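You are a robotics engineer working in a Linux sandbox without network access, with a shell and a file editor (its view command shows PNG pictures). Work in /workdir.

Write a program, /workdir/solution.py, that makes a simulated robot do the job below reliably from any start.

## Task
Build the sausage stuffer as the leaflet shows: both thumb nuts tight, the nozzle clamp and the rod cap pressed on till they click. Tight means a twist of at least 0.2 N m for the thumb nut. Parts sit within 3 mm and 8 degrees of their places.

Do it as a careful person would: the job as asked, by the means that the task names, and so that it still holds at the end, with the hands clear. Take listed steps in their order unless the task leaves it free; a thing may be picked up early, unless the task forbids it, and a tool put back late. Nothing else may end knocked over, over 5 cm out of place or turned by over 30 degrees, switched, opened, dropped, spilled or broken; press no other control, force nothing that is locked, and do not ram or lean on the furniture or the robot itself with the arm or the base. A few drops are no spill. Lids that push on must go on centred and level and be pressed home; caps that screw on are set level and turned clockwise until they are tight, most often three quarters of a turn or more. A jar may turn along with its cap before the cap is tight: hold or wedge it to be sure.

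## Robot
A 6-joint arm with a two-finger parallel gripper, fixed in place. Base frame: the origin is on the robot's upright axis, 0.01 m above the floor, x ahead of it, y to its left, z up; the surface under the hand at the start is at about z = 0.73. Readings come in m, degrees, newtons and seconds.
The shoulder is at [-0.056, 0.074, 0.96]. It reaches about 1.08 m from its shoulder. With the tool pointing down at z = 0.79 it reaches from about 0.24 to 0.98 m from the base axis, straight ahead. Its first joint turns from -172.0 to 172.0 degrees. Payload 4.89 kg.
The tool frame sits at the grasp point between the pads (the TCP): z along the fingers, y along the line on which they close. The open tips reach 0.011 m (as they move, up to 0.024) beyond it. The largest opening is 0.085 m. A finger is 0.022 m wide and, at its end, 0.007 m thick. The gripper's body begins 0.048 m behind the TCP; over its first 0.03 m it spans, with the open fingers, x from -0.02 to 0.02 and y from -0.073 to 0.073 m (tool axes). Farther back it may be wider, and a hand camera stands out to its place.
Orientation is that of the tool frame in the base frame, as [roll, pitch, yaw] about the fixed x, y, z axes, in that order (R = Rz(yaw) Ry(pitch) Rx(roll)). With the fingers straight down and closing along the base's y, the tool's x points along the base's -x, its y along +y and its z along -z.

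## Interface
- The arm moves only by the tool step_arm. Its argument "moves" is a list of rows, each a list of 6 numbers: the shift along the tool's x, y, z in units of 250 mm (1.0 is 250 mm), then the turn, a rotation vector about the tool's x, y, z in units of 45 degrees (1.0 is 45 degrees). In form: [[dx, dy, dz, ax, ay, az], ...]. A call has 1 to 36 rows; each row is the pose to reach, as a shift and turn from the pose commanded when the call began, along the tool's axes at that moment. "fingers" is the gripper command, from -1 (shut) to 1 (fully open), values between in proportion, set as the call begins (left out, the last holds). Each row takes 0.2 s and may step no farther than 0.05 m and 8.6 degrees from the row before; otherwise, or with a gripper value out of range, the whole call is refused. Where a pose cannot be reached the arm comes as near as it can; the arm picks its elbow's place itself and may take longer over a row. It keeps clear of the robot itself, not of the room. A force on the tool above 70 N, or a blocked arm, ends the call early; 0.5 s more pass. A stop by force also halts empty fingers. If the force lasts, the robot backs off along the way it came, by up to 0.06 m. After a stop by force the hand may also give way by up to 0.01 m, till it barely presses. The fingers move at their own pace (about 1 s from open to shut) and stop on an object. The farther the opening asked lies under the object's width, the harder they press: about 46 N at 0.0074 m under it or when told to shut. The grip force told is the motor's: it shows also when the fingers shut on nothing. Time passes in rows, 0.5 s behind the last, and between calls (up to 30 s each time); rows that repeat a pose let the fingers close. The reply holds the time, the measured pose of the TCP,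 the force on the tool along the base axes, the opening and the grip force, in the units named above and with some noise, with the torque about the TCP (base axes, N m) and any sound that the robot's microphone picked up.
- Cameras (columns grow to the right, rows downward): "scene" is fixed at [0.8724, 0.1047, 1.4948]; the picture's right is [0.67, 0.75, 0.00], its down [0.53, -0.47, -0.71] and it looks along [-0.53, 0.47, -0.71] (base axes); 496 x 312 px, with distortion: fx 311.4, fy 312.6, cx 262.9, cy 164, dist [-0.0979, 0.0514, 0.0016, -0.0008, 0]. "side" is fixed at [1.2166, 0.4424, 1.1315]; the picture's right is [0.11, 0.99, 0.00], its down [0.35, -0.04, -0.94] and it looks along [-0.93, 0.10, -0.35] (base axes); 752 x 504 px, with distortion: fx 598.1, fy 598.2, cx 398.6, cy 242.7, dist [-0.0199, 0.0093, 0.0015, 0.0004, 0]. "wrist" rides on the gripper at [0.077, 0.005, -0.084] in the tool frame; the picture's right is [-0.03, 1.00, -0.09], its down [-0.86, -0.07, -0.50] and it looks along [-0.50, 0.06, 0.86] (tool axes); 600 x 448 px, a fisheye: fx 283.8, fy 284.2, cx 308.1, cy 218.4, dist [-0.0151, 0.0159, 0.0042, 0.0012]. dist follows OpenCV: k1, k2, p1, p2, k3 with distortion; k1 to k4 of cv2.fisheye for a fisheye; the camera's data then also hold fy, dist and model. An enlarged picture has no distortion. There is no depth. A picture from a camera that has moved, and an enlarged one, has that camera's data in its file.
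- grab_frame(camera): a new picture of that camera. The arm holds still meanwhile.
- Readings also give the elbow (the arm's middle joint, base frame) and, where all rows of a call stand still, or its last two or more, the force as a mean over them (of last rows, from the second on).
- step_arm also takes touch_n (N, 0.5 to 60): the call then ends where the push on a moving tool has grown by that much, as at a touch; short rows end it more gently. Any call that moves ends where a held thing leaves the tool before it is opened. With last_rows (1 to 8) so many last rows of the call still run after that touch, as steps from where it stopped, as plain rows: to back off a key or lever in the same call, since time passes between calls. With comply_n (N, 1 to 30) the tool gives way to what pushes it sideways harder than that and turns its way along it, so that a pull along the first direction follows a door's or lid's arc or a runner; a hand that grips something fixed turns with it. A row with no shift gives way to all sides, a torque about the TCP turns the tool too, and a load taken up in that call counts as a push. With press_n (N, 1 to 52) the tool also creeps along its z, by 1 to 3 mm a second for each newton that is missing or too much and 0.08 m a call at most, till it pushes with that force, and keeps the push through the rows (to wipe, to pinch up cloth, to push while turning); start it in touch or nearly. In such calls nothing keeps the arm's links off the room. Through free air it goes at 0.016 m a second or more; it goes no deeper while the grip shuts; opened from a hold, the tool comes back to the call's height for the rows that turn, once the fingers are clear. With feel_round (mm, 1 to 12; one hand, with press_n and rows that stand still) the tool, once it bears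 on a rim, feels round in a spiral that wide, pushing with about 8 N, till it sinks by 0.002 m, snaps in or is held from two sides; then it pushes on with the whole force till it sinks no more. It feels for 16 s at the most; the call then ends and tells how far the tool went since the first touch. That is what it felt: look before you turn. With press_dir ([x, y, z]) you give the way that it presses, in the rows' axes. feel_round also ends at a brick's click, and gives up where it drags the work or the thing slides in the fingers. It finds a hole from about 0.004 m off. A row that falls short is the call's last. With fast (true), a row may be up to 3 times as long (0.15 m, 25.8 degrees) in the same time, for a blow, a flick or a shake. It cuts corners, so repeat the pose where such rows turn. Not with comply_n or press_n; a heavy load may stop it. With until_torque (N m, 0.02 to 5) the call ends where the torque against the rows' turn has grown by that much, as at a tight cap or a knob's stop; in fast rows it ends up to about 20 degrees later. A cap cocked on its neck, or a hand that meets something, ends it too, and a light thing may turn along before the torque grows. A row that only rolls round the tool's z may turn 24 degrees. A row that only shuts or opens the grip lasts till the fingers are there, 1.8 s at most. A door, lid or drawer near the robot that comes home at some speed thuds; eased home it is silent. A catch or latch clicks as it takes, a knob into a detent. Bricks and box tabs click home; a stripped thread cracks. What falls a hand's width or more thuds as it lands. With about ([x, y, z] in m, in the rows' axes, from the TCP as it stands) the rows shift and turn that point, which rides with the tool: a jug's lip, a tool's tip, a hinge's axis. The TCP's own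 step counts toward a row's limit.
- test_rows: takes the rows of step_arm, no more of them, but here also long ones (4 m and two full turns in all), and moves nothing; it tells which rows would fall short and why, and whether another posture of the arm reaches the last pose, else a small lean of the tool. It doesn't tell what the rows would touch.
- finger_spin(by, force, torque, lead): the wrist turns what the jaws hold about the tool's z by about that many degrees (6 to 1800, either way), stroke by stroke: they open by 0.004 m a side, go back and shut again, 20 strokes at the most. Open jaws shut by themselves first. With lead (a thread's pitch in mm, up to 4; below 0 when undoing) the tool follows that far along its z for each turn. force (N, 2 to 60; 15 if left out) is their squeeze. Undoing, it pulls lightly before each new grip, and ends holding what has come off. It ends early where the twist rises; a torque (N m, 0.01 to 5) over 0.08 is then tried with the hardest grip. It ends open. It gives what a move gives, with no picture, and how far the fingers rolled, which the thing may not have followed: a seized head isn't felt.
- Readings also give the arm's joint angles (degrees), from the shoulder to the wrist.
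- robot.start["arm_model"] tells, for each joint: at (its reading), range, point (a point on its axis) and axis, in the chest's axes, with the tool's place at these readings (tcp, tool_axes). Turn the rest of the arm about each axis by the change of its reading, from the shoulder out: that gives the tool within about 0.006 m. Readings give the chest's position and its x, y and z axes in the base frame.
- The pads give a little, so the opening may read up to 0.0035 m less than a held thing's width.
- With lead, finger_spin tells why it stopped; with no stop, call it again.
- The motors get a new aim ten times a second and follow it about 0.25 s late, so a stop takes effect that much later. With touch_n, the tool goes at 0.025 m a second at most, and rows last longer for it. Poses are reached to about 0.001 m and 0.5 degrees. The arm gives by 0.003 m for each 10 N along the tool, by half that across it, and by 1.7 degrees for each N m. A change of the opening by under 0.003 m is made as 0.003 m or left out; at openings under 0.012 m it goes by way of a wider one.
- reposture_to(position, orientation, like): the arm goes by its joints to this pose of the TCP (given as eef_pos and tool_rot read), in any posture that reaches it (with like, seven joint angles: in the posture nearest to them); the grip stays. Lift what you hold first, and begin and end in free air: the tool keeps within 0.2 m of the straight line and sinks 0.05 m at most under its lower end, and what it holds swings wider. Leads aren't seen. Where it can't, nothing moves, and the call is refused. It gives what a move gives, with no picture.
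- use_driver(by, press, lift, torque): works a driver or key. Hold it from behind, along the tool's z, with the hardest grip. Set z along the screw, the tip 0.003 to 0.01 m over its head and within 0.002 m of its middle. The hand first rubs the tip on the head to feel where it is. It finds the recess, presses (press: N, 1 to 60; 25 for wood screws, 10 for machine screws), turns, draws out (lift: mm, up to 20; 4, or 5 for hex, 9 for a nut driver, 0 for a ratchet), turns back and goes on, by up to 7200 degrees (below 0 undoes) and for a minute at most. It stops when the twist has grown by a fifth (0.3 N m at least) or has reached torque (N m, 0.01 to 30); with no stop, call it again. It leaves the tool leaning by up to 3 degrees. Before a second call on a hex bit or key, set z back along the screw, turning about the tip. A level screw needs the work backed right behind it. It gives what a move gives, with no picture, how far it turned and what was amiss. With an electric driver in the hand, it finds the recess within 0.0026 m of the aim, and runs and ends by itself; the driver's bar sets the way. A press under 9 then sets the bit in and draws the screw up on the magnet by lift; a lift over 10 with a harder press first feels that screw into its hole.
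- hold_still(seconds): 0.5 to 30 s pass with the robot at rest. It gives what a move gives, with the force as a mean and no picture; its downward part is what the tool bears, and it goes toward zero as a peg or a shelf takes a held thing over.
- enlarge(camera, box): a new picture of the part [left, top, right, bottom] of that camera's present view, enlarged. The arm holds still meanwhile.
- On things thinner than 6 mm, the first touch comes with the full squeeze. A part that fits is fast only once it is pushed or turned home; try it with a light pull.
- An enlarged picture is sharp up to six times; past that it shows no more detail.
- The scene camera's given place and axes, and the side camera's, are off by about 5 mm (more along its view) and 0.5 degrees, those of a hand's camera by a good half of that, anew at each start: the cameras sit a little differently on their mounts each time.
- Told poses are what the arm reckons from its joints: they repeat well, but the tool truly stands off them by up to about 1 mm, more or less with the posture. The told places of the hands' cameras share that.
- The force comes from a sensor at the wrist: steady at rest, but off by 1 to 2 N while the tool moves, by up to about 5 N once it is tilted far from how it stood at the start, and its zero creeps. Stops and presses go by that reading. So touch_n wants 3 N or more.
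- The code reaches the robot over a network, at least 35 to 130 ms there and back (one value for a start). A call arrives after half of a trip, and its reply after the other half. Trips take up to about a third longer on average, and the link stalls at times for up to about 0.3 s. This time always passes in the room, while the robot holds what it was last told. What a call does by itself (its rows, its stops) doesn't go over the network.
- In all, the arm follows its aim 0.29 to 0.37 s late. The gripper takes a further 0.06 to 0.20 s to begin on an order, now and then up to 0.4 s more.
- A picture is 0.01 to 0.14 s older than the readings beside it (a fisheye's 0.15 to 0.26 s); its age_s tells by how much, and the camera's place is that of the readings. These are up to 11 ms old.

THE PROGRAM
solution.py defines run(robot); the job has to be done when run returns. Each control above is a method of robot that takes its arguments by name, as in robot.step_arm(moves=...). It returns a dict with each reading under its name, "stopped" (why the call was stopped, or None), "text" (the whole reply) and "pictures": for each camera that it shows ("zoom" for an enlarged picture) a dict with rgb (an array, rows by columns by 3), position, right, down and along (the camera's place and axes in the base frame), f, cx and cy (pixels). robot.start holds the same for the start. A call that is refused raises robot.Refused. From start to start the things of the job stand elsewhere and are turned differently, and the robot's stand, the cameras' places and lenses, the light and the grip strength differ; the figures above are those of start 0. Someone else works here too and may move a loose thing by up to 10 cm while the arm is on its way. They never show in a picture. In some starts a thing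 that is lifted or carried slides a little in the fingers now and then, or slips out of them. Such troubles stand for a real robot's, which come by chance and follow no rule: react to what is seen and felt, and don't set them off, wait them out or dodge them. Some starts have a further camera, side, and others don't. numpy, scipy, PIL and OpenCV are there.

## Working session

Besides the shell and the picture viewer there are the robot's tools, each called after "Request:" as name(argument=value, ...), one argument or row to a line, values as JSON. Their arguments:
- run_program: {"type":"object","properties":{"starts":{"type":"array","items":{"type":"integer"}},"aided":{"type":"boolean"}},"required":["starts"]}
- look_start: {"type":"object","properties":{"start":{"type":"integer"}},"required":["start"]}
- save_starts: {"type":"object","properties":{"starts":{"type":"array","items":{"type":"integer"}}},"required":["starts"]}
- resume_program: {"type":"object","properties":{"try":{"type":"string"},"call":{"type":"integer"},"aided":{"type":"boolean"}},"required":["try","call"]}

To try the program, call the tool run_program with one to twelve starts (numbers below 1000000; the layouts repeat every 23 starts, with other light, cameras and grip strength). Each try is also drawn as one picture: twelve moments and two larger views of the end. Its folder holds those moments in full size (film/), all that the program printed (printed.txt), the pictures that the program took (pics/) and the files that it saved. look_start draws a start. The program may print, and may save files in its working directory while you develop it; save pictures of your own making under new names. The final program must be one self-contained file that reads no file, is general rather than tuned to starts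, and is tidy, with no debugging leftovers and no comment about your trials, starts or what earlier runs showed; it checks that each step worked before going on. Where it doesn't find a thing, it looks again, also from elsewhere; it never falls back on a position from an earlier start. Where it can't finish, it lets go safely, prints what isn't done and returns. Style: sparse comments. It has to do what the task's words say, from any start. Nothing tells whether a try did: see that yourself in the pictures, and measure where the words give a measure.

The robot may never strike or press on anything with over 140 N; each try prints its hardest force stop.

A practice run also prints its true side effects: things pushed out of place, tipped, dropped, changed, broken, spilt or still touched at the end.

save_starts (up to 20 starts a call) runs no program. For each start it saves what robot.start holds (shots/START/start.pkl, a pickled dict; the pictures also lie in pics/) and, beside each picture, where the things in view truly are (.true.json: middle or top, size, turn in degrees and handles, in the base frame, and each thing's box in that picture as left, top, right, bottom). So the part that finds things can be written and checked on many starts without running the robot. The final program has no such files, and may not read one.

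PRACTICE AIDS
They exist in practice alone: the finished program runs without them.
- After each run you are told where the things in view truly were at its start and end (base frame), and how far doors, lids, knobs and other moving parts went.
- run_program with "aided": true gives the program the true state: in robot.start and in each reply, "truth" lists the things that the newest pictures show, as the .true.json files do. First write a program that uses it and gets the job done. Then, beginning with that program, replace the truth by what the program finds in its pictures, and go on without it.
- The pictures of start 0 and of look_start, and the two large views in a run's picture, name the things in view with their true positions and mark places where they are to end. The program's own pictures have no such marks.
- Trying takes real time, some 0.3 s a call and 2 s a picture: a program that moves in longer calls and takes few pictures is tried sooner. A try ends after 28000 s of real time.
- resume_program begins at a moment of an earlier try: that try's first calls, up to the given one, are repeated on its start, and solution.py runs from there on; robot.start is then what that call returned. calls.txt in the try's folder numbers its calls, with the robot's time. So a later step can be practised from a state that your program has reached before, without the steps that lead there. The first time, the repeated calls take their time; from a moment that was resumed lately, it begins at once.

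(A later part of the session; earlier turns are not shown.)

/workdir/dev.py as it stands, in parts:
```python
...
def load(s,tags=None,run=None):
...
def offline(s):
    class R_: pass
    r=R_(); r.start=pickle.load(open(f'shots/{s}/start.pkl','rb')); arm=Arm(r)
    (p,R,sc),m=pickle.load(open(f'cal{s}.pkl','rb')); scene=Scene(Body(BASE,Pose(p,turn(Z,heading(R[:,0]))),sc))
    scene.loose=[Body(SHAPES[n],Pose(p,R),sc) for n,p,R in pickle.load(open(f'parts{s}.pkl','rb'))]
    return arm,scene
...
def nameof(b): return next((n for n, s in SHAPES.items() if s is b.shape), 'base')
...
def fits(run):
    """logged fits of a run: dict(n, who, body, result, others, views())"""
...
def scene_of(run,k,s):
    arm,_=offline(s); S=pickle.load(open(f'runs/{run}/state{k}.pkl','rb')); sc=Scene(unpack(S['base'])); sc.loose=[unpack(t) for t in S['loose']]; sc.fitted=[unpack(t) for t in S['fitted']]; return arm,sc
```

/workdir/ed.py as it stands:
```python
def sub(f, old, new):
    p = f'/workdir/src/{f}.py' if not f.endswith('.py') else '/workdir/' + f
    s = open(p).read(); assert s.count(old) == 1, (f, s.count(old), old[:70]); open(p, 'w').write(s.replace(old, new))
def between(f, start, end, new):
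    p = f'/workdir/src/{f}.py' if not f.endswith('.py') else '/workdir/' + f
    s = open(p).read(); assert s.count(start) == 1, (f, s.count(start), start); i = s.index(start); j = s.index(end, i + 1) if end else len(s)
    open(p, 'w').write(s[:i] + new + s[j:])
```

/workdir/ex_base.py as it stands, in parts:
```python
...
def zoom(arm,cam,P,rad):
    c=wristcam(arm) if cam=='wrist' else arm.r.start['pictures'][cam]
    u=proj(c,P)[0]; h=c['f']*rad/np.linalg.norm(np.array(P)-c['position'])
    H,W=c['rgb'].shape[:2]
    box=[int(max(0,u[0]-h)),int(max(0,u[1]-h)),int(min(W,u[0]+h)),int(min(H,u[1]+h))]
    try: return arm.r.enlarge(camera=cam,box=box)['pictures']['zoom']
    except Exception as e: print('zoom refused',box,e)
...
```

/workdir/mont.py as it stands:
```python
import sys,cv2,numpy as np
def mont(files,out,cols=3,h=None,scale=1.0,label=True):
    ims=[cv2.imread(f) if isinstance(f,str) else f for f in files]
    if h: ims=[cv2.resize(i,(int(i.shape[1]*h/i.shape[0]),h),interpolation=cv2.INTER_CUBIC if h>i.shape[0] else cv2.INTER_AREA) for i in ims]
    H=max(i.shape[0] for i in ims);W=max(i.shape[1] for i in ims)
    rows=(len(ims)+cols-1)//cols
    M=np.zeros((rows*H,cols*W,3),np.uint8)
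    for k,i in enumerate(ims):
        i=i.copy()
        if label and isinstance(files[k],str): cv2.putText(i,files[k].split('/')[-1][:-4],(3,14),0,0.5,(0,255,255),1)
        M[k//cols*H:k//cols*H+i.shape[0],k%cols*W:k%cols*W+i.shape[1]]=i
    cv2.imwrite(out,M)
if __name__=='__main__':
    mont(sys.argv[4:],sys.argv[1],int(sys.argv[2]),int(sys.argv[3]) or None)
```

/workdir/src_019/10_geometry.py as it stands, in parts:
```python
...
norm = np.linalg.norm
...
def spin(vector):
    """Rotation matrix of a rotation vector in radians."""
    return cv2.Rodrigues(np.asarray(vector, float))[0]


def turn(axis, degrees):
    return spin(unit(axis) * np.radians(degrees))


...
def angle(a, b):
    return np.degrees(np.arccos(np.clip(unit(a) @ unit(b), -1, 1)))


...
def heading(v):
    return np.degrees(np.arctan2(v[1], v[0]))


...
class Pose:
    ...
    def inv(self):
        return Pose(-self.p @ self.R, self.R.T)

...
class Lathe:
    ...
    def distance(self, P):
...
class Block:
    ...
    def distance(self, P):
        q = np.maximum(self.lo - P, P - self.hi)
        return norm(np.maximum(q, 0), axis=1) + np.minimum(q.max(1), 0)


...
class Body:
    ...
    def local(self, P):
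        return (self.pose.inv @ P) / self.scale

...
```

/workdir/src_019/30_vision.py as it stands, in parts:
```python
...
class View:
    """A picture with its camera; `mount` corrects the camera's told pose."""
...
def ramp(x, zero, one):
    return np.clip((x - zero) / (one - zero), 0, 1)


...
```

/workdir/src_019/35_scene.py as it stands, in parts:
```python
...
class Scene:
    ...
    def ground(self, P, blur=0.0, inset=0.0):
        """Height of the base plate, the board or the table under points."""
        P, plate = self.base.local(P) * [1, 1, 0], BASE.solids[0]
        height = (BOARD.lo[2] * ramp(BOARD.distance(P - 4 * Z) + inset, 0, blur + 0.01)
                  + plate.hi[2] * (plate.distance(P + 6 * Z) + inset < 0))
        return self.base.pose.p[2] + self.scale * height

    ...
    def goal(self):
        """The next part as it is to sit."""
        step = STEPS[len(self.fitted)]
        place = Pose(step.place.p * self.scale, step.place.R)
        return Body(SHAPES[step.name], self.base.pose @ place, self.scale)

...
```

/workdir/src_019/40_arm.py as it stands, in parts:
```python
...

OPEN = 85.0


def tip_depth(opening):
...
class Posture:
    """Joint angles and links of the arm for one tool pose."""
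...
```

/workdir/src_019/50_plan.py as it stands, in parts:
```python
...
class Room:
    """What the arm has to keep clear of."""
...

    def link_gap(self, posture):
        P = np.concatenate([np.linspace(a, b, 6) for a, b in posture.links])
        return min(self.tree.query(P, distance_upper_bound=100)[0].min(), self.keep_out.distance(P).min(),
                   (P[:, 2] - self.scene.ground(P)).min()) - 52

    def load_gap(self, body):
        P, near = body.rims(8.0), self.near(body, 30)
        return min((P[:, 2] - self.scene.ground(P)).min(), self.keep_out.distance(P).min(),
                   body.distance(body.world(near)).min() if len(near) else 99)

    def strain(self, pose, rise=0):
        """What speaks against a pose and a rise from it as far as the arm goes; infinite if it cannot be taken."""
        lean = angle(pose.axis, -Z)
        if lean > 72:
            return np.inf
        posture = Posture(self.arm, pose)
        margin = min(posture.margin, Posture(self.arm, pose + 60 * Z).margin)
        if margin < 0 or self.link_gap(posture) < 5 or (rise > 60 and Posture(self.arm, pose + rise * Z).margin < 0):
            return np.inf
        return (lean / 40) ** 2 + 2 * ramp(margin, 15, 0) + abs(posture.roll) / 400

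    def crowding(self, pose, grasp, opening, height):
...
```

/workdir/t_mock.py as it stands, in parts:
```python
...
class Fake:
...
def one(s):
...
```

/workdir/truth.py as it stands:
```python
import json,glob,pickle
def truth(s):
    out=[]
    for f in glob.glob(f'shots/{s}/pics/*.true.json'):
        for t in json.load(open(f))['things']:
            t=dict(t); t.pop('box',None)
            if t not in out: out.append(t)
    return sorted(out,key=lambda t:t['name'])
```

View /workdir/v/a.png

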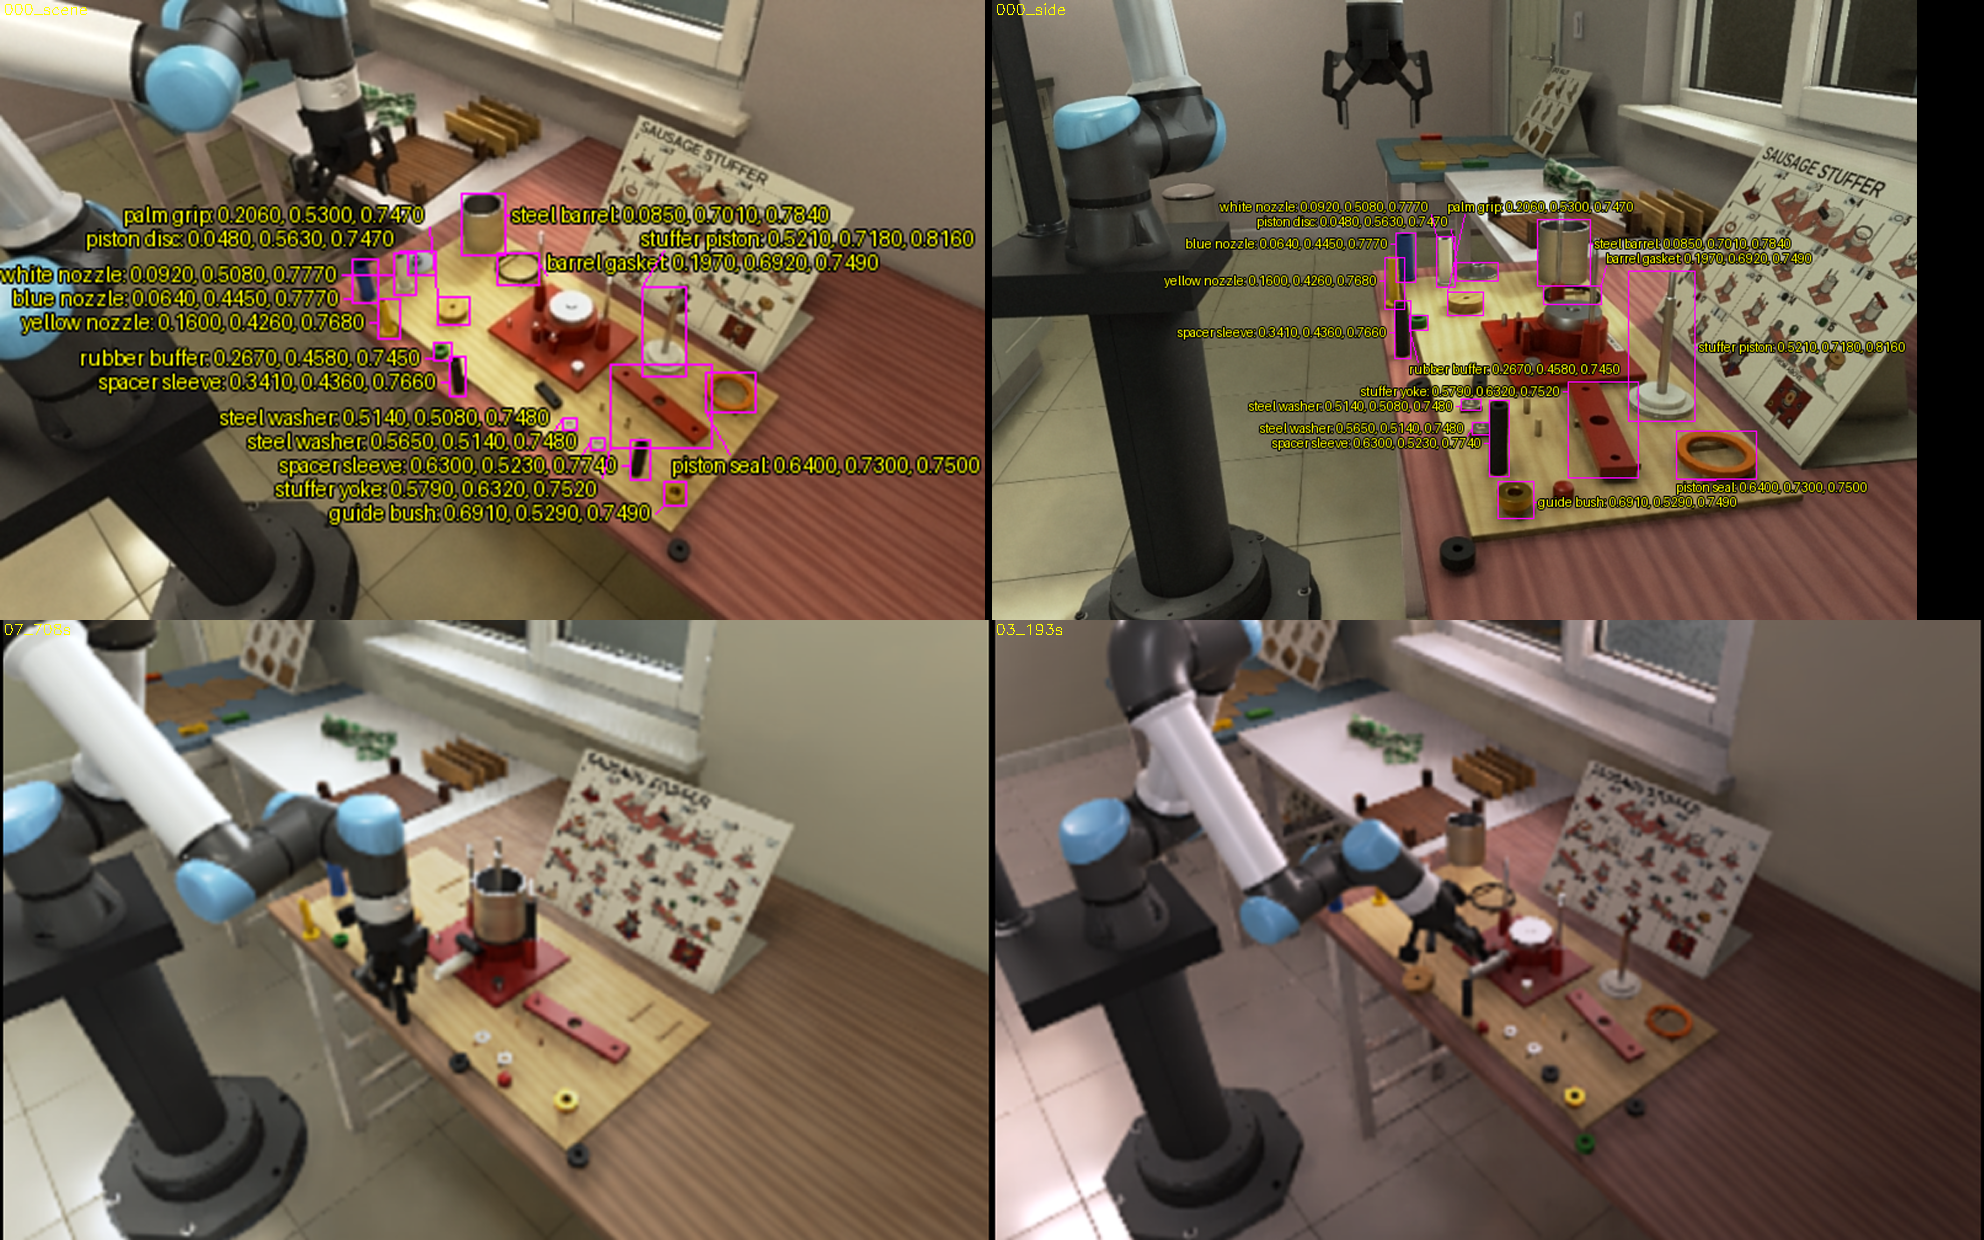

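```bash
cd /workdir; export OMP_NUM_THREADS=1 OPENBLAS_NUM_THREADS=1; ls runs/019_start14/pics | grep -E "^07[0-9]"; python3 - <<'E'
from dev import *
arm,sc=scene_of('019_start14',0,0)
F=fits('019_start14')
e=[f for f in F if f['who']=='load'][0]
v=e['views']()[0]; load=v.tool.inv@e['result'].pose; print('load',load.p,load.R)
part=[f for f in F if f['who']=='inspect' and f['n']>70][0]['result']
print(part.pose.p)
for f in sorted(glob.glob('runs/019_start14/pics/07[4-9]_zoom.json')):
    d=json.load(open(f)); print(f,d['position'],d['along'])
room=Room(arm,sc,[b for b in sc.loose if nameof(b)=='white nozzle'][0])
for yaw in range(0,360,15):
    tool=Pose([174.3,526.9,859.2],turn(Z,yaw)@part.pose.R@load.R.T); 
    if 0<heading(-tool.axis)<60:
        print(yaw,heading(-tool.axis),angle(tool.axis,-Z),tool@arm.bracket.p)
        P=Posture(arm,tool+np.array([.6,1.3,-48.4]))
        for a,b in P.links:
            Q=np.linspace(a,b,60); d,i=room.tree.query(Q); k=d.argmin()
            print('   ',sc.base.local(a),sc.base.local(b), round(d[k],1), k, sc.base.local(room.points[i[k]]))
E
```

```text
load [-60.91   0.56  41.33] [[-0.35 -0.    0.94]
 [-0.    1.    0.  ]
 [-0.94 -0.   -0.35]]
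[160.47 519.59 739.47]
15 14.94865334673271 69.24746628802242 [220.71 544.8  961.33]
    [-219.03   24.68  115.37] [-111.36   44.53  156.8 ] 54.6 59 [-75.24   2.35 158.52]
    [-120.87   46.37  137.5 ] [-160.09    7.98  257.83] 62.3 1 [-75.24   2.35 140.62]
    [-155.57   12.41  243.94] [-52.28 -93.02 243.96] 78.5 27 [-75.24  -2.35 179.4 ]
    [-65.1  -79.93 243.96] [-278.04 -298.43  501.15] 98.2 0 [-70.76  -3.8  179.4 ]
30 29.94865334671771 69.24746628802242 [214.5  556.2  961.33]
    [-229.9    58.28  115.36] [-131.03  105.31  156.77] 99.5 0 [-226.85   56.05   14.17]
    [-140.09  103.55  137.25] [-173.29   65.67  259.53] 114.4 23 [-75.24   2.35 179.4 ]
    [-169.46   70.05  245.42] [-58.45 -27.22 245.43] 65.3 47 [-75.24  -2.35 179.4 ]
    [-72.23 -15.14 245.43] [-282.03 -265.38  474.76] 65.8 0 [-73.24  -3.8  179.4 ]
45 44.948653346702706 69.24746628802242 [205.54 565.61 961.33]
    [-249.09   87.91  115.35] [-165.76  158.93  156.75] 73.6 0 [-310.91  125.22   95.53]
    [-173.33  154.09  137.12] [-201.93  115.76  260.42] 130.7 0 [-176.23  103.18   14.22]
    [-198.62  120.18  246.18] [-80.31  31.95 246.19] 71.5 59 [-73.24   3.8  179.4 ]
    [-95.    42.9  246.19] [-293.7  -235.43  451.8 ] 79.0 0 [-73.24   3.8  179.4 ]
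60 59.9486533466877 69.24746628802242 [194.46 572.38 961.33]
    [-275.31  111.57  115.34] [-213.19  201.73  156.74] 42.0 0 [-309.37  127.79   95.33]
    [-218.41  194.54  137.06] [-243.33  154.92  260.75] 102.4 0 [-305.73  159.68   92.05]
    [-240.46  159.49  246.47] [-115.52   80.92  246.47] 108.7 59 [-73.24   3.8  179.4 ]
    [-131.03   90.67  246.47] [-312.07 -210.58  435.41] 121.6 1 [-73.24   3.8  179.4 ]
```

```bash
cd /workdir && export OMP_NUM_THREADS=1 OPENBLAS_NUM_THREADS=1; grep -B6 -A2 -m1 "leant" runs/018_start76/log.txt | cut -c1-250; cat > t_link.py <<'E'
"""least distance of each link's axis to things, over a mock run of a logged scene: t_link.py RUN..."""
from t_mock import *
import t_mock
def go(run):
    worst=[(999,'')]*4
    old=Fake.step_arm; S={}
    def off(s):
        S['arm'],S['sc']=scene_of(run,0,0); return S['arm'],S['sc']
    def step(s,moves,**k):
        p0=s.pose; room=Room(S['arm'],S['sc'])
        for m in moves:
            p=p0@Pose(250*np.array(m[:3]),spin(np.radians(45)*np.array(m[3:])))
            for i,l in enumerate(Posture(S['arm'],p).links):
                P=np.linspace(l[0],l[1],25); d=min(room.tree.query(P,distance_upper_bound=200)[0].min(),room.keep_out.distance(P).min(),(P[:,2]-S['sc'].ground(P)).min())
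                worst[i]=min(worst[i],(round(float(d)),len(S['sc'].fitted)))
        return old(s,moves,**k)
    Fake.step_arm=step; t_mock.offline=off
    try: r=one(0)
    except Exception as e: r=repr(e)
    Fake.step_arm=old
    print(run,worst,r.replace('poke | ','').replace('NOPOKE | ',''),flush=True)
for run in sys.argv[1:]: go(run)
E
(python3 t_link.py 019_start{8,9,10,11} > a1.txt &  python3 t_link.py 019_start{14,15,16,17} > a2.txt; wait); cat a1.txt a2.txt
```

```text
  #247 t520 22  p[275.8 571.  876.8] F[ 0.1 -0.6  0.3] T[0.09 0.08 0.07] w17.6 g0 
  #249 t524 14  p[316.9 419.4 876.6] F[ 0.  -0.6  0.3] T[-0.01  0.02  0.04] w17.6 g0 
SEE inspect seal [248, 250] at [343.2 502.9 749.9] d[-0.7  1.4 -0.9] rot[-0.2 -0.1 -1.5] tilt 0.2 sup 0.66 tint 0.99
PLAN seal c13.0 g6.8 tilt -50 tip [ -7.86 -32.47   9.68] w 10.2 op 16 7.8s
  #251 t529 1 {'fingers': -0.38} p[316.9 419.4 876.6] F[-0.1 -0.2  0.3] T[0.   0.02 0.03] w26.8 g0 
  #252 t533 15  p[345.  452.  876.4] F[ 0.1 -2.   0.2] T[ 0.27  0.01 -0.1 ] w26.8 g0 
  #253 t538 21  p[367.6 478.1 812.7] F[-0.4 -2.2 -2.9] T[ 0.19 -0.05 -0.17] w26.8 g0 {'stopped': 'stopped in row 19: the arm was blocked (hand on something outside); the commanded pose is now the measured one', 'the wrist leant on something, up to 82
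seal: the arm was stopped on its way; trying again
  #254 t540 3  p[367.5 478.  812.8] F[-0.4 -1.9 -0.2] T[ 0.2   0.   -0.19] w26.8 g0 {'hardest press of base, trunk or arm so far': '82 N'}
Still running in the background as job /tmp/bash_jobs.1000/97eb24ef1d5b (pid 8444).
```

```bash
cd /workdir; cat a1.txt a2.txt; ps aux --sort=-%cpu | head -4 | cut -c1-150
```

```text
019_start8 [(79, 5), (65, 4), (68, 4), (105, 4)] 0: white 5.0 | clamp 4.9 | gaske 4.6 | pisto 2.1 | seal 13.1 | disc 7.2 | barre 7.8 | sleev 4.2 | sleev 4.7 | yoke 4.8 | bush 4.3 | washe 6.0 | washe 6.0 | nut 3.1 | nut 2.9 | buffe 3.8 | palm  3.6 | cap 3.3 | blue  2.8 | yello 2.4 calls 487 rows 3560 65s
019_start9 [(72, 5), (73, 9), (73, 9), (93, 2)] 0: white 5.7 | clamp 4.5 | gaske 4.4 | pisto 2.3 | seal 11.4 | disc 7.1 | barre 7.0 | sleev 4.3 | sleev 4.3 | yoke 5.5 | bush 4.3 | washe 5.4 | washe 5.6 | nut 2.7 | nut 3.5 | buffe 3.9 | palm  3.6 | cap 3.4 | blue  2.9 | yello 2.3 calls 490 rows 3631 58s
019_start10 [(78, 0), (67, 0), (79, 2), (86, 2)] 0: white 6.6 | clamp 3.1 | gaske 4.6 | pisto 2.7 | seal 11.7 | disc 6.5 | barre 7.1 | sleev 4.0 | sleev 4.1 | yoke 5.0 | bush 4.4 | washe 5.6 | washe 5.6 | nut 2.7 | nut 4.3 | buffe 3.5 | palm  3.8 | cap 3.3 | blue  2.5 | yello 2.3 calls 483 rows 3584 56s
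019_start11 [(60, 5), (64, 4), (65, 4), (109, 4)] 0: white 5.6 | clamp 7.8 | gaske 4.5 | pisto 2.3 | seal 13.7 | disc 7.1 | barre 6.9 | sleev 4.2 | sleev 4.2 | yoke 4.8 | bush 4.3 | washe 6.1 | washe 5.7 | nut 2.9 | nut 3.9 | buffe 3.7 | palm  3.7 | cap 3.9 | blue  2.6 | yello 2.3 calls 490 rows 3646 64s
019_start14 [(66, 6), (56, 6), (74, 3), (90, 2)] 0: white 6.9 | clamp 3.2 | gaske 4.4 | pisto 8.3 | seal 11.3 | disc 7.2 | barre 7.1 | sleev 4.0 | sleev 4.1 | yoke 5.0 | bush 4.5 | washe 5.5 | washe 5.6 | nut 3.0 | nut 3.0 | buffe 3.4 | palm  3.8 | cap 3.3 | blue  2.6 | yello 2.9 calls 493 rows 3677 60s
019_start15 [(62, 9), (62, 4), (76, 4), (85, 4)] 0: white 4.8 | blue  2.1 | clamp 12.0 | gaske 4.5 | pisto 2.2 | seal 13.1 | disc 7.9 | barre 7.0 | sleev 4.2 | sleev 4.2 | yoke 4.8 | bush 4.6 | washe 6.0 | washe 5.9 | nut 2.8 | nut 3.3 | buffe 3.8 | palm  3.6 | cap 3.3 | blue  2.5 | yello 2.3 calls 500 rows 3738 66s
019_start16 [(77, 6), (66, 6), (82, 2), (121, 4)] 0: white 4.9 | clamp 3.8 | gaske 4.4 | pisto 2.1 | seal 11.9 | disc 7.2 | barre 7.2 | sleev 4.1 | sleev 4.1 | yoke 4.7 | bush 4.4 | washe 5.6 | washe 5.5 | nut 3.4 | nut 2.7 | buffe 3.5 | palm  3.6 | cap 3.6 | blue  3.1 | yello 2.8 calls 488 rows 3654 60s
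USER       PID %CPU %MEM    VSZ   RSS TTY      STAT START   TIME COMMAND
root         1  0.3  0.3  66472 13648 ?        S<Ll Jan05   4:09 /process_api --firecracker-init --addr 0.0.0.0:2024 --max-ws-buffer-size 32768 --bloc
```

```bash
cd /workdir; kill -- -$(cat /tmp/bash_jobs.1000/97eb24ef1d5b/pid); export OMP_NUM_THREADS=1 OPENBLAS_NUM_THREADS=1; cat > t_link2.py <<'E'
"""least distance of each link's axis to things in logged descents"""
from dev import *
import re
arm,_=offline(0)
for run in sys.argv[1:]:
    try:
        f=open(f'runs/{run}/fits.pkl','rb')
        while True:
            e=pickle.load(f)
            if e['meta']: break
    except Exception: continue
    pics=sorted(glob.glob(f'runs/{run}/pics/*zoom.json'),key=lambda f:int(os.path.basename(f).split('_')[0]))
    def told(f): d=json.load(open(f)); d['rgb']=np.zeros((8,8,3),'uint8')+9; return View(d).told
    m=e['meta'][0]; br=Pose(*m['tool']).inv@told(pics[m['k']])
    tools=[told(f)@br.inv for f in pics]; TP=np.array([t.p for t in tools])
    R=None; worst=[(999,)]*4; room=None; last=None
    for l in open(f'runs/{run}/log.txt'):
        if l.startswith('STEP'):
            k=int(l.split()[1]); _,sc=scene_of(run,k,0); room=Room(arm,sc,*[b for b in sc.loose if b.shape is sc.goal.shape])
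        g=re.match(r'  #(\d+) .*? p\[(.*?)\]',l)
        if not g or not room: continue
        p=np.array(g[2].split(),float); d=norm(TP-p,axis=1)
        if d.min()<1.5: R=tools[d.argmin()].R
        elif 'touch_n' not in l and 'fingers' not in l and 'press' not in l and (last is None or norm((p-last)[:2])>5): R=None
        last=p
        if R is None: continue
        ds=[]
        for i,(a,b) in enumerate(Posture(arm,Pose(p,R)).links):
            P=np.linspace(a,b,21); d=room.tree.query(P,distance_upper_bound=200)[0]; ds.append(round(min(d.min(),200)))
            worst[i]=min(worst[i],(ds[-1],k,int(g[1]),int(d.argmin())))
        if 'leant' in l: print('   LEANT',g[1],ds)
    print(run,worst,flush=True)
E
timeout 500 python3 t_link2.py $(ls runs | grep -E "^01[789]")
```

```text
017_start0 [(87, 0, 63, 0), (72, 4, 163, 19), (72, 4, 163, 0), (114, 5, 191, 0)]
017_start24 [(80, 4, 236, 0), (99, 9, 371, 20), (101, 9, 371, 0), (141, 6, 293, 0)]
017_start25 [(81, 5, 265, 0), (89, 9, 372, 20), (91, 9, 372, 0), (157, 4, 180, 0)]
017_start3 [(60, 9, 383, 8), (80, 9, 383, 3), (84, 9, 383, 0), (113, 4, 242, 0)]
017_start30 [(81, 0, 101, 12), (78, 0, 101, 0), (95, 5, 345, 11), (103, 5, 345, 0)]
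017_start4 [(64, 9, 317, 9), (74, 9, 317, 6), (82, 9, 317, 0), (141, 5, 209, 0)]
017_start46 [(81, 18, 943, 0), (88, 4, 172, 20), (91, 4, 172, 0), (111, 5, 267, 0)]
017_start49 [(61, 9, 316, 8), (81, 0, 62, 0), (84, 9, 316, 0), (94, 5, 206, 0)]
017_start5 [(86, 9, 306, 11), (77, 4, 171, 20), (81, 9, 306, 0), (103, 0, 62, 0)]
017_start51 [(76, 4, 243, 0), (62, 4, 173, 20), (64, 4, 173, 0), (103, 0, 62, 0)]
017_start6 [(73, 4, 206, 0), (72, 4, 206, 20), (65, 4, 206, 8), (91, 4, 206, 0)]
018_start69 [(88, 0, 64, 0), (126, 0, 64, 0), (149, 0, 64, 20), (153, 0, 64, 0)]
018_start70 [(73, 3, 382, 0), (92, 4, 407, 20), (100, 3, 353, 0), (132, 4, 407, 0)]
018_start71 [(67, 1, 259, 0), (82, 9, 863, 20), (84, 9, 863, 0), (128, 4, 531, 0)]
018_start72 [(64, 9, 622, 8), (80, 0, 62, 0), (87, 9, 622, 0), (113, 4, 281, 0)]
018_start73 [(89, 0, 71, 0), (125, 0, 71, 0), (170, 0, 71, 20), (182, 0, 71, 0)]
018_start74 [(67, 4, 683, 4), (58, 4, 490, 20), (68, 4, 588, 0), (101, 0, 62, 0)]
018_start76 [(77, 13, 831, 0), (91, 0, 101, 0), (92, 5, 312, 15), (94, 5, 312, 0)]
018_start92 [(86, 0, 64, 0), (82, 4, 275, 20), (85, 4, 275, 0), (112, 5, 302, 0)]
018_start94 [(75, 5, 192, 0), (88, 9, 300, 20), (89, 9, 300, 0), (129, 6, 221, 0)]
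018_start96 [(64, 9, 488, 9), (74, 9, 488, 6), (76, 4, 178, 0), (137, 4, 178, 0)]
018_start97 [(62, 5, 1048, 11), (61, 4, 342, 20), (64, 4, 342, 0), (80, 5, 568, 0)]
019_start10 [(80, 0, 77, 13), (68, 0, 77, 0), (71, 4, 182, 11), (82, 4, 182, 0)]
019_start11 [(72, 9, 326, 10), (79, 9, 326, 7), (85, 9, 326, 0), (134, 6, 249, 0)]
019_start12 [(76, 9, 329, 9), (80, 9, 329, 19), (81, 9, 329, 0), (113, 6, 251, 0)]
019_start13 [(61, 9, 328, 5), (79, 4, 190, 20), (86, 9, 328, 0), (143, 5, 218, 0)]
   LEANT 77 [98, 115, 64, 64]
   LEANT 78 [98, 115, 63, 64]
   LEANT 79 [108, 115, 79, 79]
019_start14 [(64, 4, 223, 0), (74, 9, 368, 18), (63, 0, 78, 16), (64, 0, 77, 0)]
019_start15 [(61, 9, 352, 9), (76, 9, 352, 6), (89, 4, 212, 7), (115, 4, 212, 0)]
019_start16 [(83, 1, 126, 0), (109, 4, 187, 20), (113, 4, 187, 0), (143, 6, 245, 0)]
019_start17 [(82, 19, 767, 0), (93, 9, 415, 10), (101, 9, 415, 0), (120, 5, 306, 0)]
019_start18 [(86, 0, 79, 0), (94, 0, 79, 0), (112, 4, 179, 4), (114, 5, 252, 0)]
019_start19 [(68, 0, 80, 13), (64, 0, 80, 0), (91, 4, 189, 0), (93, 5, 257, 0)]
019_start8 [(79, 18, 679, 0), (82, 0, 81, 0), (102, 9, 350, 0), (169, 6, 272, 0)]
019_start9 [(73, 9, 500, 5), (75, 9, 500, 18), (75, 9, 500, 0), (125, 5, 261, 0)]
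```

```bash
cd /workdir && python3 - <<'E'
from ed import *
between('50_plan', "    def link_gap(self, posture):", "    def load_gap(", '''    def link_gap(self, posture):
        P = np.concatenate([np.linspace(a, b, 8) for a, b in posture.links])
        gaps = np.min([self.tree.query(P, distance_upper_bound=105)[0], self.keep_out.distance(P),
                       P[:, 2] - self.scene.ground(P)], axis=0)
        return (gaps - np.repeat(LINK_RADII, 8)).min()

''')
sub('50_plan', """        if margin < 0 or self.link_gap(posture) < 5 or (rise > 60 and Posture(self.arm, pose + rise * Z).margin < 0):
            return np.inf
        return (lean / 40) ** 2 + 2 * ramp(margin, 15, 0) + abs(posture.roll) / 400
""", """        gap = self.link_gap(posture) if margin >= 0 else 0
        if gap < 5 or (rise > 60 and Posture(self.arm, pose + rise * Z).margin < 0):
            return np.inf
        return (lean / 40) ** 2 + 2 * ramp(margin, 15, 0) + 1.5 * ramp(gap, 20, 5) + abs(posture.roll) / 400
""")
sub('40_arm', "OPEN = 85.0\n", "OPEN = 85.0\nLINK_RADII = (52, 54, 58, 80)\n")
E
./sl 019_start12 484 560 200 | grep -v "^  #" | cut -c1-200
```

```text
 #484 t1098 13 p[ 672.8 549.8 1016. ] F[-0.7 0.7 -1. ] w50.1 g0 
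 #485 t1102 13 p[ 761.1 483.1 1015.8] F[-0.3 0.7 -0.8] w50.1 g0 
 #486 t1106 14 p[780.6 465.4 853. ] F[-0.3 0.6 -0.6] w50.1 g0 
 #488 t1110 20 p[777.9 493.3 856.8] F[1.2 0.3 0.9] w50.1 g0 
SEE inspect nut [487, 489] d[-0.5 0.8 1.1] rot[ 0.4 -0.3 -0.7] tilt 0.9 sup 0.63
PLAN nut c3.5 g3.0 tilt 20 tip [3.14 0. 7.77] w 28.5 op 16 0.4s
 #490 t1112 1 {fingers: 0.05} p[777.9 493.3 856.8] F[1.2 0.5 0.9] w45.2 g0 
 #491 t1118 23 p[860.2 497.4 794.7] F[0.2 0.8 0. ] w45.2 g0 
nut: the part is no longer where it was; trying again
 #493 t1119 3 p[860.2 497.4 794.6] F[0. 0.9 0.3] w45.2 g0 
 #494 t1122 7 {tn: 25} p[860.3 497.3 824.5] F[ 0.1 0.7 -0.3] w45.2 g0 
 #495 t1123 5 p[860.3 497.3 824.5] F[ 0.1 0.5 -0.2] w45.2 g0 
 #496 t1129 26 p[ 478.1 642. 1036. ] F[-0.2 0.7 -0.4] w45.2 g0 
 #499 t1135 21 p[407. 599.2 988.2] F[ 0.2 0.5 -0.2] w45.2 g0 
 #502 t1140 21 p[ 449.7 491.4 1173.5] F[-0.7 0.7 -0.9] w45.2 g0 
 #505 t1145 20 p[534.2 541.5 986.8] F[-1.1 0.7 -1.4] w45.2 g0 
 #508 t1150 19 p[ 572.5 578.2 1093. ] F[-1.2 0.6 -0.8] w45.2 g0 
 #511 t1154 17 p[ 482.8 640.9 1016.4] F[-0. 0.7 -0.5] w45.2 g0 
INFO follow [ 0.02 0.05 -0. ] [-0. -0. 0.]
 #514 t1163 15 p[ 579.5 603.5 1016.7] F[-0.7 0.6 -0.5] w45.2 g0 
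 #515 t1166 13 p[ 672.4 550.7 1016.4] F[-0.9 0.6 -0.3] w45.2 g0 
 #516 t1170 13 p[ 761.2 484.3 1016.1] F[-0.6 0.8 -0.5] w45.2 g0 
 #517 t1173 14 p[780.7 466.6 855. ] F[-0.2 0.6 -0.5] w45.2 g0 
 #519 t1178 20 p[777.4 494.4 858.1] F[1.4 0.3 0.7] w45.2 g0 
SEARCH nut 1 2 1 [(0.47, [438.0, -232.0, 11.0], 134)] 2s
SEE inspect nut [518, 520] d[ 61.9 -18.8 10. ] rot[ 13.8 -164.3 -70.9] tilt 134.1 sup 0.83
PLAN none nut 0.2s
PLAN none nut 0.1s
PLAN none nut 0.1s
PLAN none nut 0.1s
PLAN none nut 0.1s
PLAN none nut 0.1s
PLAN none nut 0.1s
PLAN none nut 0.1s
PLAN none nut 0.1s
PLAN none nut 0.1s
PLAN none nut 0.4s
PLAN none nut 0.2s
PLAN none nut 0.3s
PLAN none nut 0.2s
PLAN nut c6.1 g4.2 tilt -130 tip [-5.6 0. 8.94] w 28.5 op 16 1.0s
 #521 t1184 1 {fingers: 0.05} p[777.4 494.4 858. ] F[1.4 0.4 0.6] w45.2 g0 
 #522 t1188 16 p[905.7 468.9 814.4] F[0.4 0.6 0.3] w45.2 g0 
nut: the part is no longer where it was; trying again
 #524 t1190 3 p[905.7 468.9 814.4] F[0.4 0.6 0.4] w45.2 g0 
 #525 t1192 7 {tn: 25} p[905.7 468.7 844. ] F[0.1 0.3 0.1] w45.2 g0 
 #526 t1194 5 p[905.7 468.7 844. ] F[ 0. 0.7 -0. ] w45.2 g0 
 #527 t1200 26 p[ 478.5 642.2 1035.7] F[ 0. 0.7 -0.3] w45.2 g0 
 #530 t1205 21 p[407.6 599.7 988.3] F[ 0.3 0.8 -0.1] w45.2 g0 
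 #533 t1211 21 p[ 450.4 491.2 1173.3] F[-0.6 0.7 -0.6] w45.2 g0 
 #536 t1216 20 p[534.1 542.4 987. ] F[-1. 0.6 -1.6] w45.2 g0 
 #539 t1221 19 p[ 571.8 577.6 1093.3] F[-0.7 0.5 -0.8] w45.2 g0 
 #542 t1225 17 p[ 483.5 641.7 1016.8] F[-0. 0.7 -0.4] w45.2 g0 
INFO follow [ 0.02 0.14 -0. ] [-0. -0. -0.01]
 #545 t1234 15 p[ 598.5 604.6 1016.6] F[-0.2 0.9 -0.5] w45.2 g0 
 #546 t1237 13 p[ 711.5 546.6 1016.5] F[-0.6 0.5 -0.3] w45.2 g0 
 #547 t1240 13 p[ 818.8 468.4 1016.6] F[-0.9 1. -0.9] w45.2 g0 
 #548 t1244 14 p[842.5 447.6 864.7] F[-0.3 0.9 -0.5] w45.2 g0 
 #550 t1248 15 p[870.7 416.8 867.3] F[0.5 1. 0.3] w45.2 g0 
 #551 t1251 10 p[874.7 411.1 867.6] F[0.8 0.5 0.6] w45.2 g0 
SEARCH nut 1 2 1 [(0.71, [448.0, -203.0, -0.0], 1)] 1s
SEE inspect nut [549, 552] d[ 6.1 29.2 -9.9] rot[ 14.8 -164.5 -71.2] tilt 1.2 sup 0.56
PLAN nut c5.2 g3.2 tilt -30 tip [-4.92 0. 9.44] w 28.5 op 16 0.4s
 #553 t1253 1 {fingers: 0.05} p[874.7 411.1 867.6] F[0.7 0.5 0.5] w45.2 g0 
 #554 t1257 15 p[912. 474.9 867.4] F[ 0.1 0.4 -0.1] w45.2 g0 
 #555 t1261 15 p[927.9 505.1 795.1] F[ 0. 0.8 -0.4] w45.2 g0 
 #557 t1263 5 {tn: 6.0} p[927.4 505.8 771.4] F[-0.4 0.4 0. ] w45.2 g0 
 #558 t1265 4 {fingers: -1.0} p[927.3 505.7 771.2] F[-0.2 0.5 0.1] w28.9 g55 
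 #559 t1267 5 {tn: 15} p[927.4 506.1 791.3] F[-0.6 0.6 -0.8] w28.9 g55 
 #560 t1271 16 p[567.1 642.6 992.8] F[-0.8 0.8 -0.8] w28.9 g55 
```

```bash
cd /workdir && ./sl 019_start19 205 245 190 | cut -c1-190 | head -40; echo ......; ./sl 019_start19 464 505 190 | cut -c1-190 | head -40
```

```text
 #205 t386 3 {fingers: -0.58} p[546.9 545.9 849. ] F[ 3.5 0.1 -1.5] w18.1 g0 
 #206 t387 3 p[546.8 546. 858.3] F[ 3.3 0.2 -3. ] w18.1 g0 
 #207 t389 7 p[546.9 545.9 888.7] F[ 3.6 0.6 -2.5] w18.1 g0 
SEE over seal [208] d[0.7 0.3 0.8] rot[ 0. -3. 0.] tilt 3.1 sup 0.67
STEP 5 disc real 826
 #209 t395 27 p[ 92.9 484. 874.1] F[1. 0.8 0.1] w18.1 g0 
 #211 t399 14 p[248.4 470.5 873.6] F[ 0.6 0.1 -0.3] w18.1 g0 
SEE inspect disc [210, 212] d[-0.2 -1. 1.4] rot[ 0.2 -0.3 -2.4] tilt 0.2 sup 0.64
PLAN disc c6.9 g2.7 tilt 40 tip [5.9 0. 7.9] w 25.0 op 16 4.2s
 #213 t403 1 {fingers: -0.03} p[248.4 470.5 873.6] F[ 0.3 0.1 -0.2] w40.8 g0 
 #214 t407 16 p[169.1 519.3 874.3] F[-0.9 -1.6 0.1] w40.8 g0 
 #215 t410 10 p[163.2 522.1 800.4] F[-1.2 -0.6 0.4] w40.8 g0 
 #217 t412 6 {tn: 6.0} p[163.1 523. 774.1] F[-2.2 -0.8 3.1] w40.8 g1 
 #218 t414 4 {fingers: -1.0} p[162.5 523.2 775.4] F[-2.6 -1. 6.1] w24.8 g60 
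 #219 t416 5 {tn: 15} p[163.3 522.4 793. ] F[-1.4 -1.9 -1.4] w24.8 g59 
 #220 t421 24 p[ 512.7 547.8 1016.2] F[ 2.5 0.7 -2.2] w24.8 g60 
SEE load disc [221] d[ 1.1 0.5 -0.6] rot[ 0.6 -15.1 -0.6] tilt 15.1 sup 0.62
disc: the part sits badly in the fingers; trying again
 #222 t425 3 p[ 512.7 547.8 1016.3] F[ 2.5 0.7 -2.2] w24.8 g60 
 #223 t427 7 {tn: 25} p[ 512.4 548.1 1046.2] F[ 2.7 0.7 -2.9] w24.3 g60 
 #224 t428 5 p[ 512.5 548.1 1046.3] F[ 2.5 0.4 -2.8] w24.3 g60 
 #225 t433 20 p[233.3 569.4 804.4] F[ 1.3 -0.1 -1.1] w24.3 g60 
 #226 t436 11 {tn: 4} p[233.6 570.2 777. ] F[0.8 0.4 0.5] w24.3 g60 {TOUCH"}
 #227 t438 3 {fingers: -0.24} p[233.3 569.5 777. ] F[ 1. 0.1 -0.1] w32.4 g0 
 #228 t439 3 p[233.6 570.2 787.1] F[ 0.5 -0.8 -1.1] w32.4 g0 
 #229 t441 7 p[233.4 570.1 817.1] F[ 1.4 -0.3 -1.1] w32.4 g0 
 #230 t446 20 p[ 470.2 557.7 1026.7] F[-0.8 -0.1 0.6] w32.4 g0 
 #231 t449 10 p[ 506.8 548. 1027.4] F[-0.2 0.4 0.4] w32.4 g0 
 #234 t454 21 p[429.4 510.2 977.9] F[-0. -0.7 0.3] w32.4 g0 
 #237 t459 21 p[ 458.3 393.8 1163.6] F[ 0.5 0.3 -0. ] w32.4 g0 
 #240 t463 20 p[549.8 433.8 976.7] F[ 2.9 0.8 -0.6] w32.4 g0 
 #243 t468 19 p[ 644.9 489.9 1082.9] F[0.7 0.8 0.1] w32.4 g0 
......
 #465 t859 18 p[557.7 347.8 855. ] F[-0.2 0.8 0.6] w29.7 g0 
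 #467 t863 14 p[437.6 433.8 865.7] F[-0.3 0.4 0.3] w29.7 g0 
SEE inspect nut [466, 468] d[-0. -0.3 1.2] rot[-0.3 0.3 -0.6] tilt 0.9 sup 0.49
PLAN nut c2.7 g2.7 tilt 0 tip [0. 0. 4.13] w 28.4 op 16 0.4s
 #469 t865 1 {fingers: 0.05} p[437.6 433.8 865.7] F[-0.1 0.2 0.3] w44.3 g0 
 #470 t868 13 p[477.5 372.8 798.3] F[-0.4 0.4 0.5] w44.3 g0 
 #472 t870 5 {tn: 6.0} p[477. 372.1 775.3] F[-0.3 0.3 1. ] w44.3 g0 
 #473 t872 4 {fingers: -1.0} p[477. 372. 775.3] F[-0.5 0.1 1. ] w0.0 g44 
 #474 t874 3 {fingers: 0.05} p[477. 372. 775.3] F[-0.6 0.1 1. ] w45.1 g0 
nut: the fingers missed the part; trying again
 #475 t875 3 p[477. 372. 775.3] F[-0.6 0.1 1. ] w45.1 g0 
 #476 t877 7 {tn: 25} p[476.9 372. 804.7] F[-0.5 0.2 0.1] w45.1 g0 
 #477 t879 5 p[476.9 372. 804.5] F[-0.5 0.4 -0. ] w45.1 g0 
 #478 t885 26 p[ 507.2 548.5 1027.5] F[-0.4 -0.1 0.6] w45.1 g0 
 #481 t890 21 p[429.5 510.3 978.7] F[-0.7 -0.1 0.1] w45.1 g0 
 #484 t895 21 p[ 458.6 393.4 1164.1] F[ 0.4 0.8 -0.1] w45.1 g0 
 #487 t900 20 p[550.4 433.6 977. ] F[ 2.5 1. -0.7] w45.1 g0 
 #490 t904 19 p[ 645.1 489.5 1083.2] F[0.5 1.1 0.3] w45.1 g0 
 #493 t909 17 p[ 519.4 539.9 1008.1] F[-0.6 0.5 0.4] w45.1 g0 
INFO follow [ 0.05 0.06 -0. ] [-0. 0. -0.]
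 #496 t917 17 p[410. 421.4 856.7] F[-0.3 0.3 0.8] w45.1 g0 
 #498 t921 15 p[451.6 389.7 856.7] F[-1.1 0.5 0.1] w45.1 g0 
 #499 t924 13 p[489.2 353.1 856.7] F[0.3 0.4 0.5] w45.1 g0 
 #500 t927 13 p[523. 313.1 856.2] F[-0.1 0.7 0.3] w45.1 g0 
 #501 t930 11 p[529.9 303.2 855.8] F[-0.1 0.6 0.3] w45.1 g0 
SEARCH nut 1 2 1 [(0.79, [-1.0, -174.0, 7.0], 0)] 0s
SEE inspect nut [497, 502] d[22.1 20. -0.1] rot[ 0.6 -0.2 0.5] tilt 0.3 sup 0.58
PLAN nut c2.8 g2.7 tilt 0 tip [0. 0. 4.13] w 28.4 op 16 0.5s
 #503 t932 1 {fingers: 0.05} p[529.9 303.2 855.8] F[-0.2 0.7 0.3] w45.1 g0 
 #504 t936 15 p[516.7 349.7 856.3] F[ 0.3 -0.2 0.2] w45.1 g0 
 #505 t940 21 p[500. 391.9 797.8] F[-0.2 0.4 0.7] w45.1 g0 
```

```bash
cd /workdir && export OMP_NUM_THREADS=1 OPENBLAS_NUM_THREADS=1; grep -v "^  #" runs/019_start17/log.txt | grep -E "SEARCH|sleeve" | cut -c1-170 | head -40; python3 - <<'E'
from dev import *
arm,sc=scene_of('019_start17',0,0)
for b in sc.loose: print(nameof(b),sc.base.local(b.middle).round(),round(angle(b.pose.axis,Z)),end='; ')
E
```

```text
SEARCH yoke 1 23 48 [(0.69, [236.0, -37.0, 14.0], 0)] 69s
SEARCH gasket 1 23 48 [(0.71, [-181.0, 58.0, 10.0], 0)] 9s
SEARCH seal 1 23 48 [(0.7, [288.0, 60.0, 13.0], 0)] 8s
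SEARCH piston 1 23 48 [(0.6, [185.0, 31.0, 82.0], 0)] 33s
SEARCH barrel 1 23 48 [(0.66, [-374.0, 125.0, 43.0], 7)] 29s
SEARCH disc 1 23 48 [(0.61, [-303.0, -33.0, 9.0], 1)] 17s
SEARCH blue nozzle 1 23 48 [(0.71, [-114.0, -188.0, 40.0], 0)] 6s
SEARCH white nozzle 1 23 48 [(0.64, [-27.0, -134.0, 40.0], 0)] 9s
SEARCH yellow nozzle 1 23 48 [] 29s
SEARCH palm grip 1 23 48 [(0.55, [-235.0, -140.0, 9.0], 1)] 18s
SEARCH sleeve 2 23 48 [(0.69, [321.0, -185.0, 37.0], 0), (0.65, [403.0, -29.0, -0.0], 90)] 41s
SEARCH clamp 1 23 48 [(0.71, [86.0, -217.0, -3.0], 1)] 29s
SEARCH buffer 1 23 48 [(0.73, [279.0, -173.0, 7.0], 1)] 2s
SEARCH bush 1 23 48 [(0.7, [293.0, -129.0, 10.0], 0)] 4s
SEARCH nut 2 23 48 [(0.65, [270.0, -216.0, -1.0], 2), (0.62, [378.0, -185.0, -1.0], 1)] 11s
SEARCH cap 1 23 48 [(0.64, [365.0, -139.0, -0.0], 2)] 81s
SEARCH washer 2 23 48 [(0.63, [191.0, -162.0, 9.0], 2), (0.62, [135.0, -162.0, 9.0], 2)] 4s
SEARCH yellow nozzle 1 35 48 [(0.6, [-371.0, -168.0, 32.0], 1)] 3s
STEP 7 sleeve real 1424
SEE inspect sleeve [357, 359] at [835.8 385.4 794.6] d[ 0.  -0.1  0.4] rot[-0.2 -0.1  0.6] tilt 0.1 sup 0.79 tint 0.98
PLAN sleeve c4.0 g2.1 tilt 0 tip [ 0.    0.   43.02] w 18.6 op 16 4.4s
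SEE load sleeve [367] at [608.1 586.5 993.6] d[-0.5  0.   0.2] rot[-0.   0.2 -0. ] tilt 0.2 sup 0.58 tint 0.98
SEE load sleeve [372] at [607.7 586.3 974.3] d[-0.2  0.1  0.2] rot[ 0.2  0.1 -0. ] tilt 0.4 sup 0.44 tint 0.98
SEE over sleeve [380] at [608.3 586.2 865. ] d[0.4 0.1 0.2] rot[-0.2  0.2  0. ] tilt 0.3 sup 0.76 tint 0.97
STEP 8 sleeve real 1519
SEE inspect sleeve [382, 384] at [927.9 531.1 758.1] d[-0.4 -0.   0.6] rot[ 0.  -0.  -0.2] tilt 90.1 sup 0.61 tint 0.99
PLAN sleeve c9.6 g3.2 tilt 60 tip [ 3.46  0.   60.24] w 18.6 op 16 2.1s
SEE load sleeve [394] at [467.1 598.  993.1] d[0.3 0.  0.2] rot[ 0.  -1.  -0.1] tilt 0.8 sup 0.73 tint 0.95
SEE load sleeve [399] at [466.5 598.3 974.5] d[0. 0. 0.] rot[-0.  -0.2  0. ] tilt 0.2 sup 0.65 tint 0.98
SEE over sleeve [407] at [466.5 597.9 865. ] d[-0.6  0.4  0.1] rot[-0.1  1.  -0. ] tilt 1.1 sup 0.67 tint 0.98
SEARCH palm grip 1 2 1 [(0.53, [-235.0, -139.0, 9.0], 0)] 0s
yoke [235. -37.  14.] 0; gasket [-181.   58.   11.] 0; seal [288.  60.  12.] 0; piston [185.  31.  82.] 0; barrel [-374.  125.   44.] 6; disc [-303.  -33.    9.] 1; blue nozzle [-114. -188.   40.] 0; white nozzle [ -27. -134.   40.] 0; palm grip [-235. -140.    9.] 1; sleeve [ 320. -185.   37.] 0; sleeve [402. -29.   0.] 90; clamp [  86. -217.   -2.] 2; buffer [ 279. -173.    7.] 1; bush [ 292. -129.   10.] 0; nut [ 270. -216.   -1.] 1; nut [ 378. -185.   -1.] 1; cap [ 365. -139.   -0.] 2; washer [ 190. -162.    9.] 1; washer [ 135. -162.   10.] 1; yellow nozzle [-371. -168.   32.] 1; 
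```

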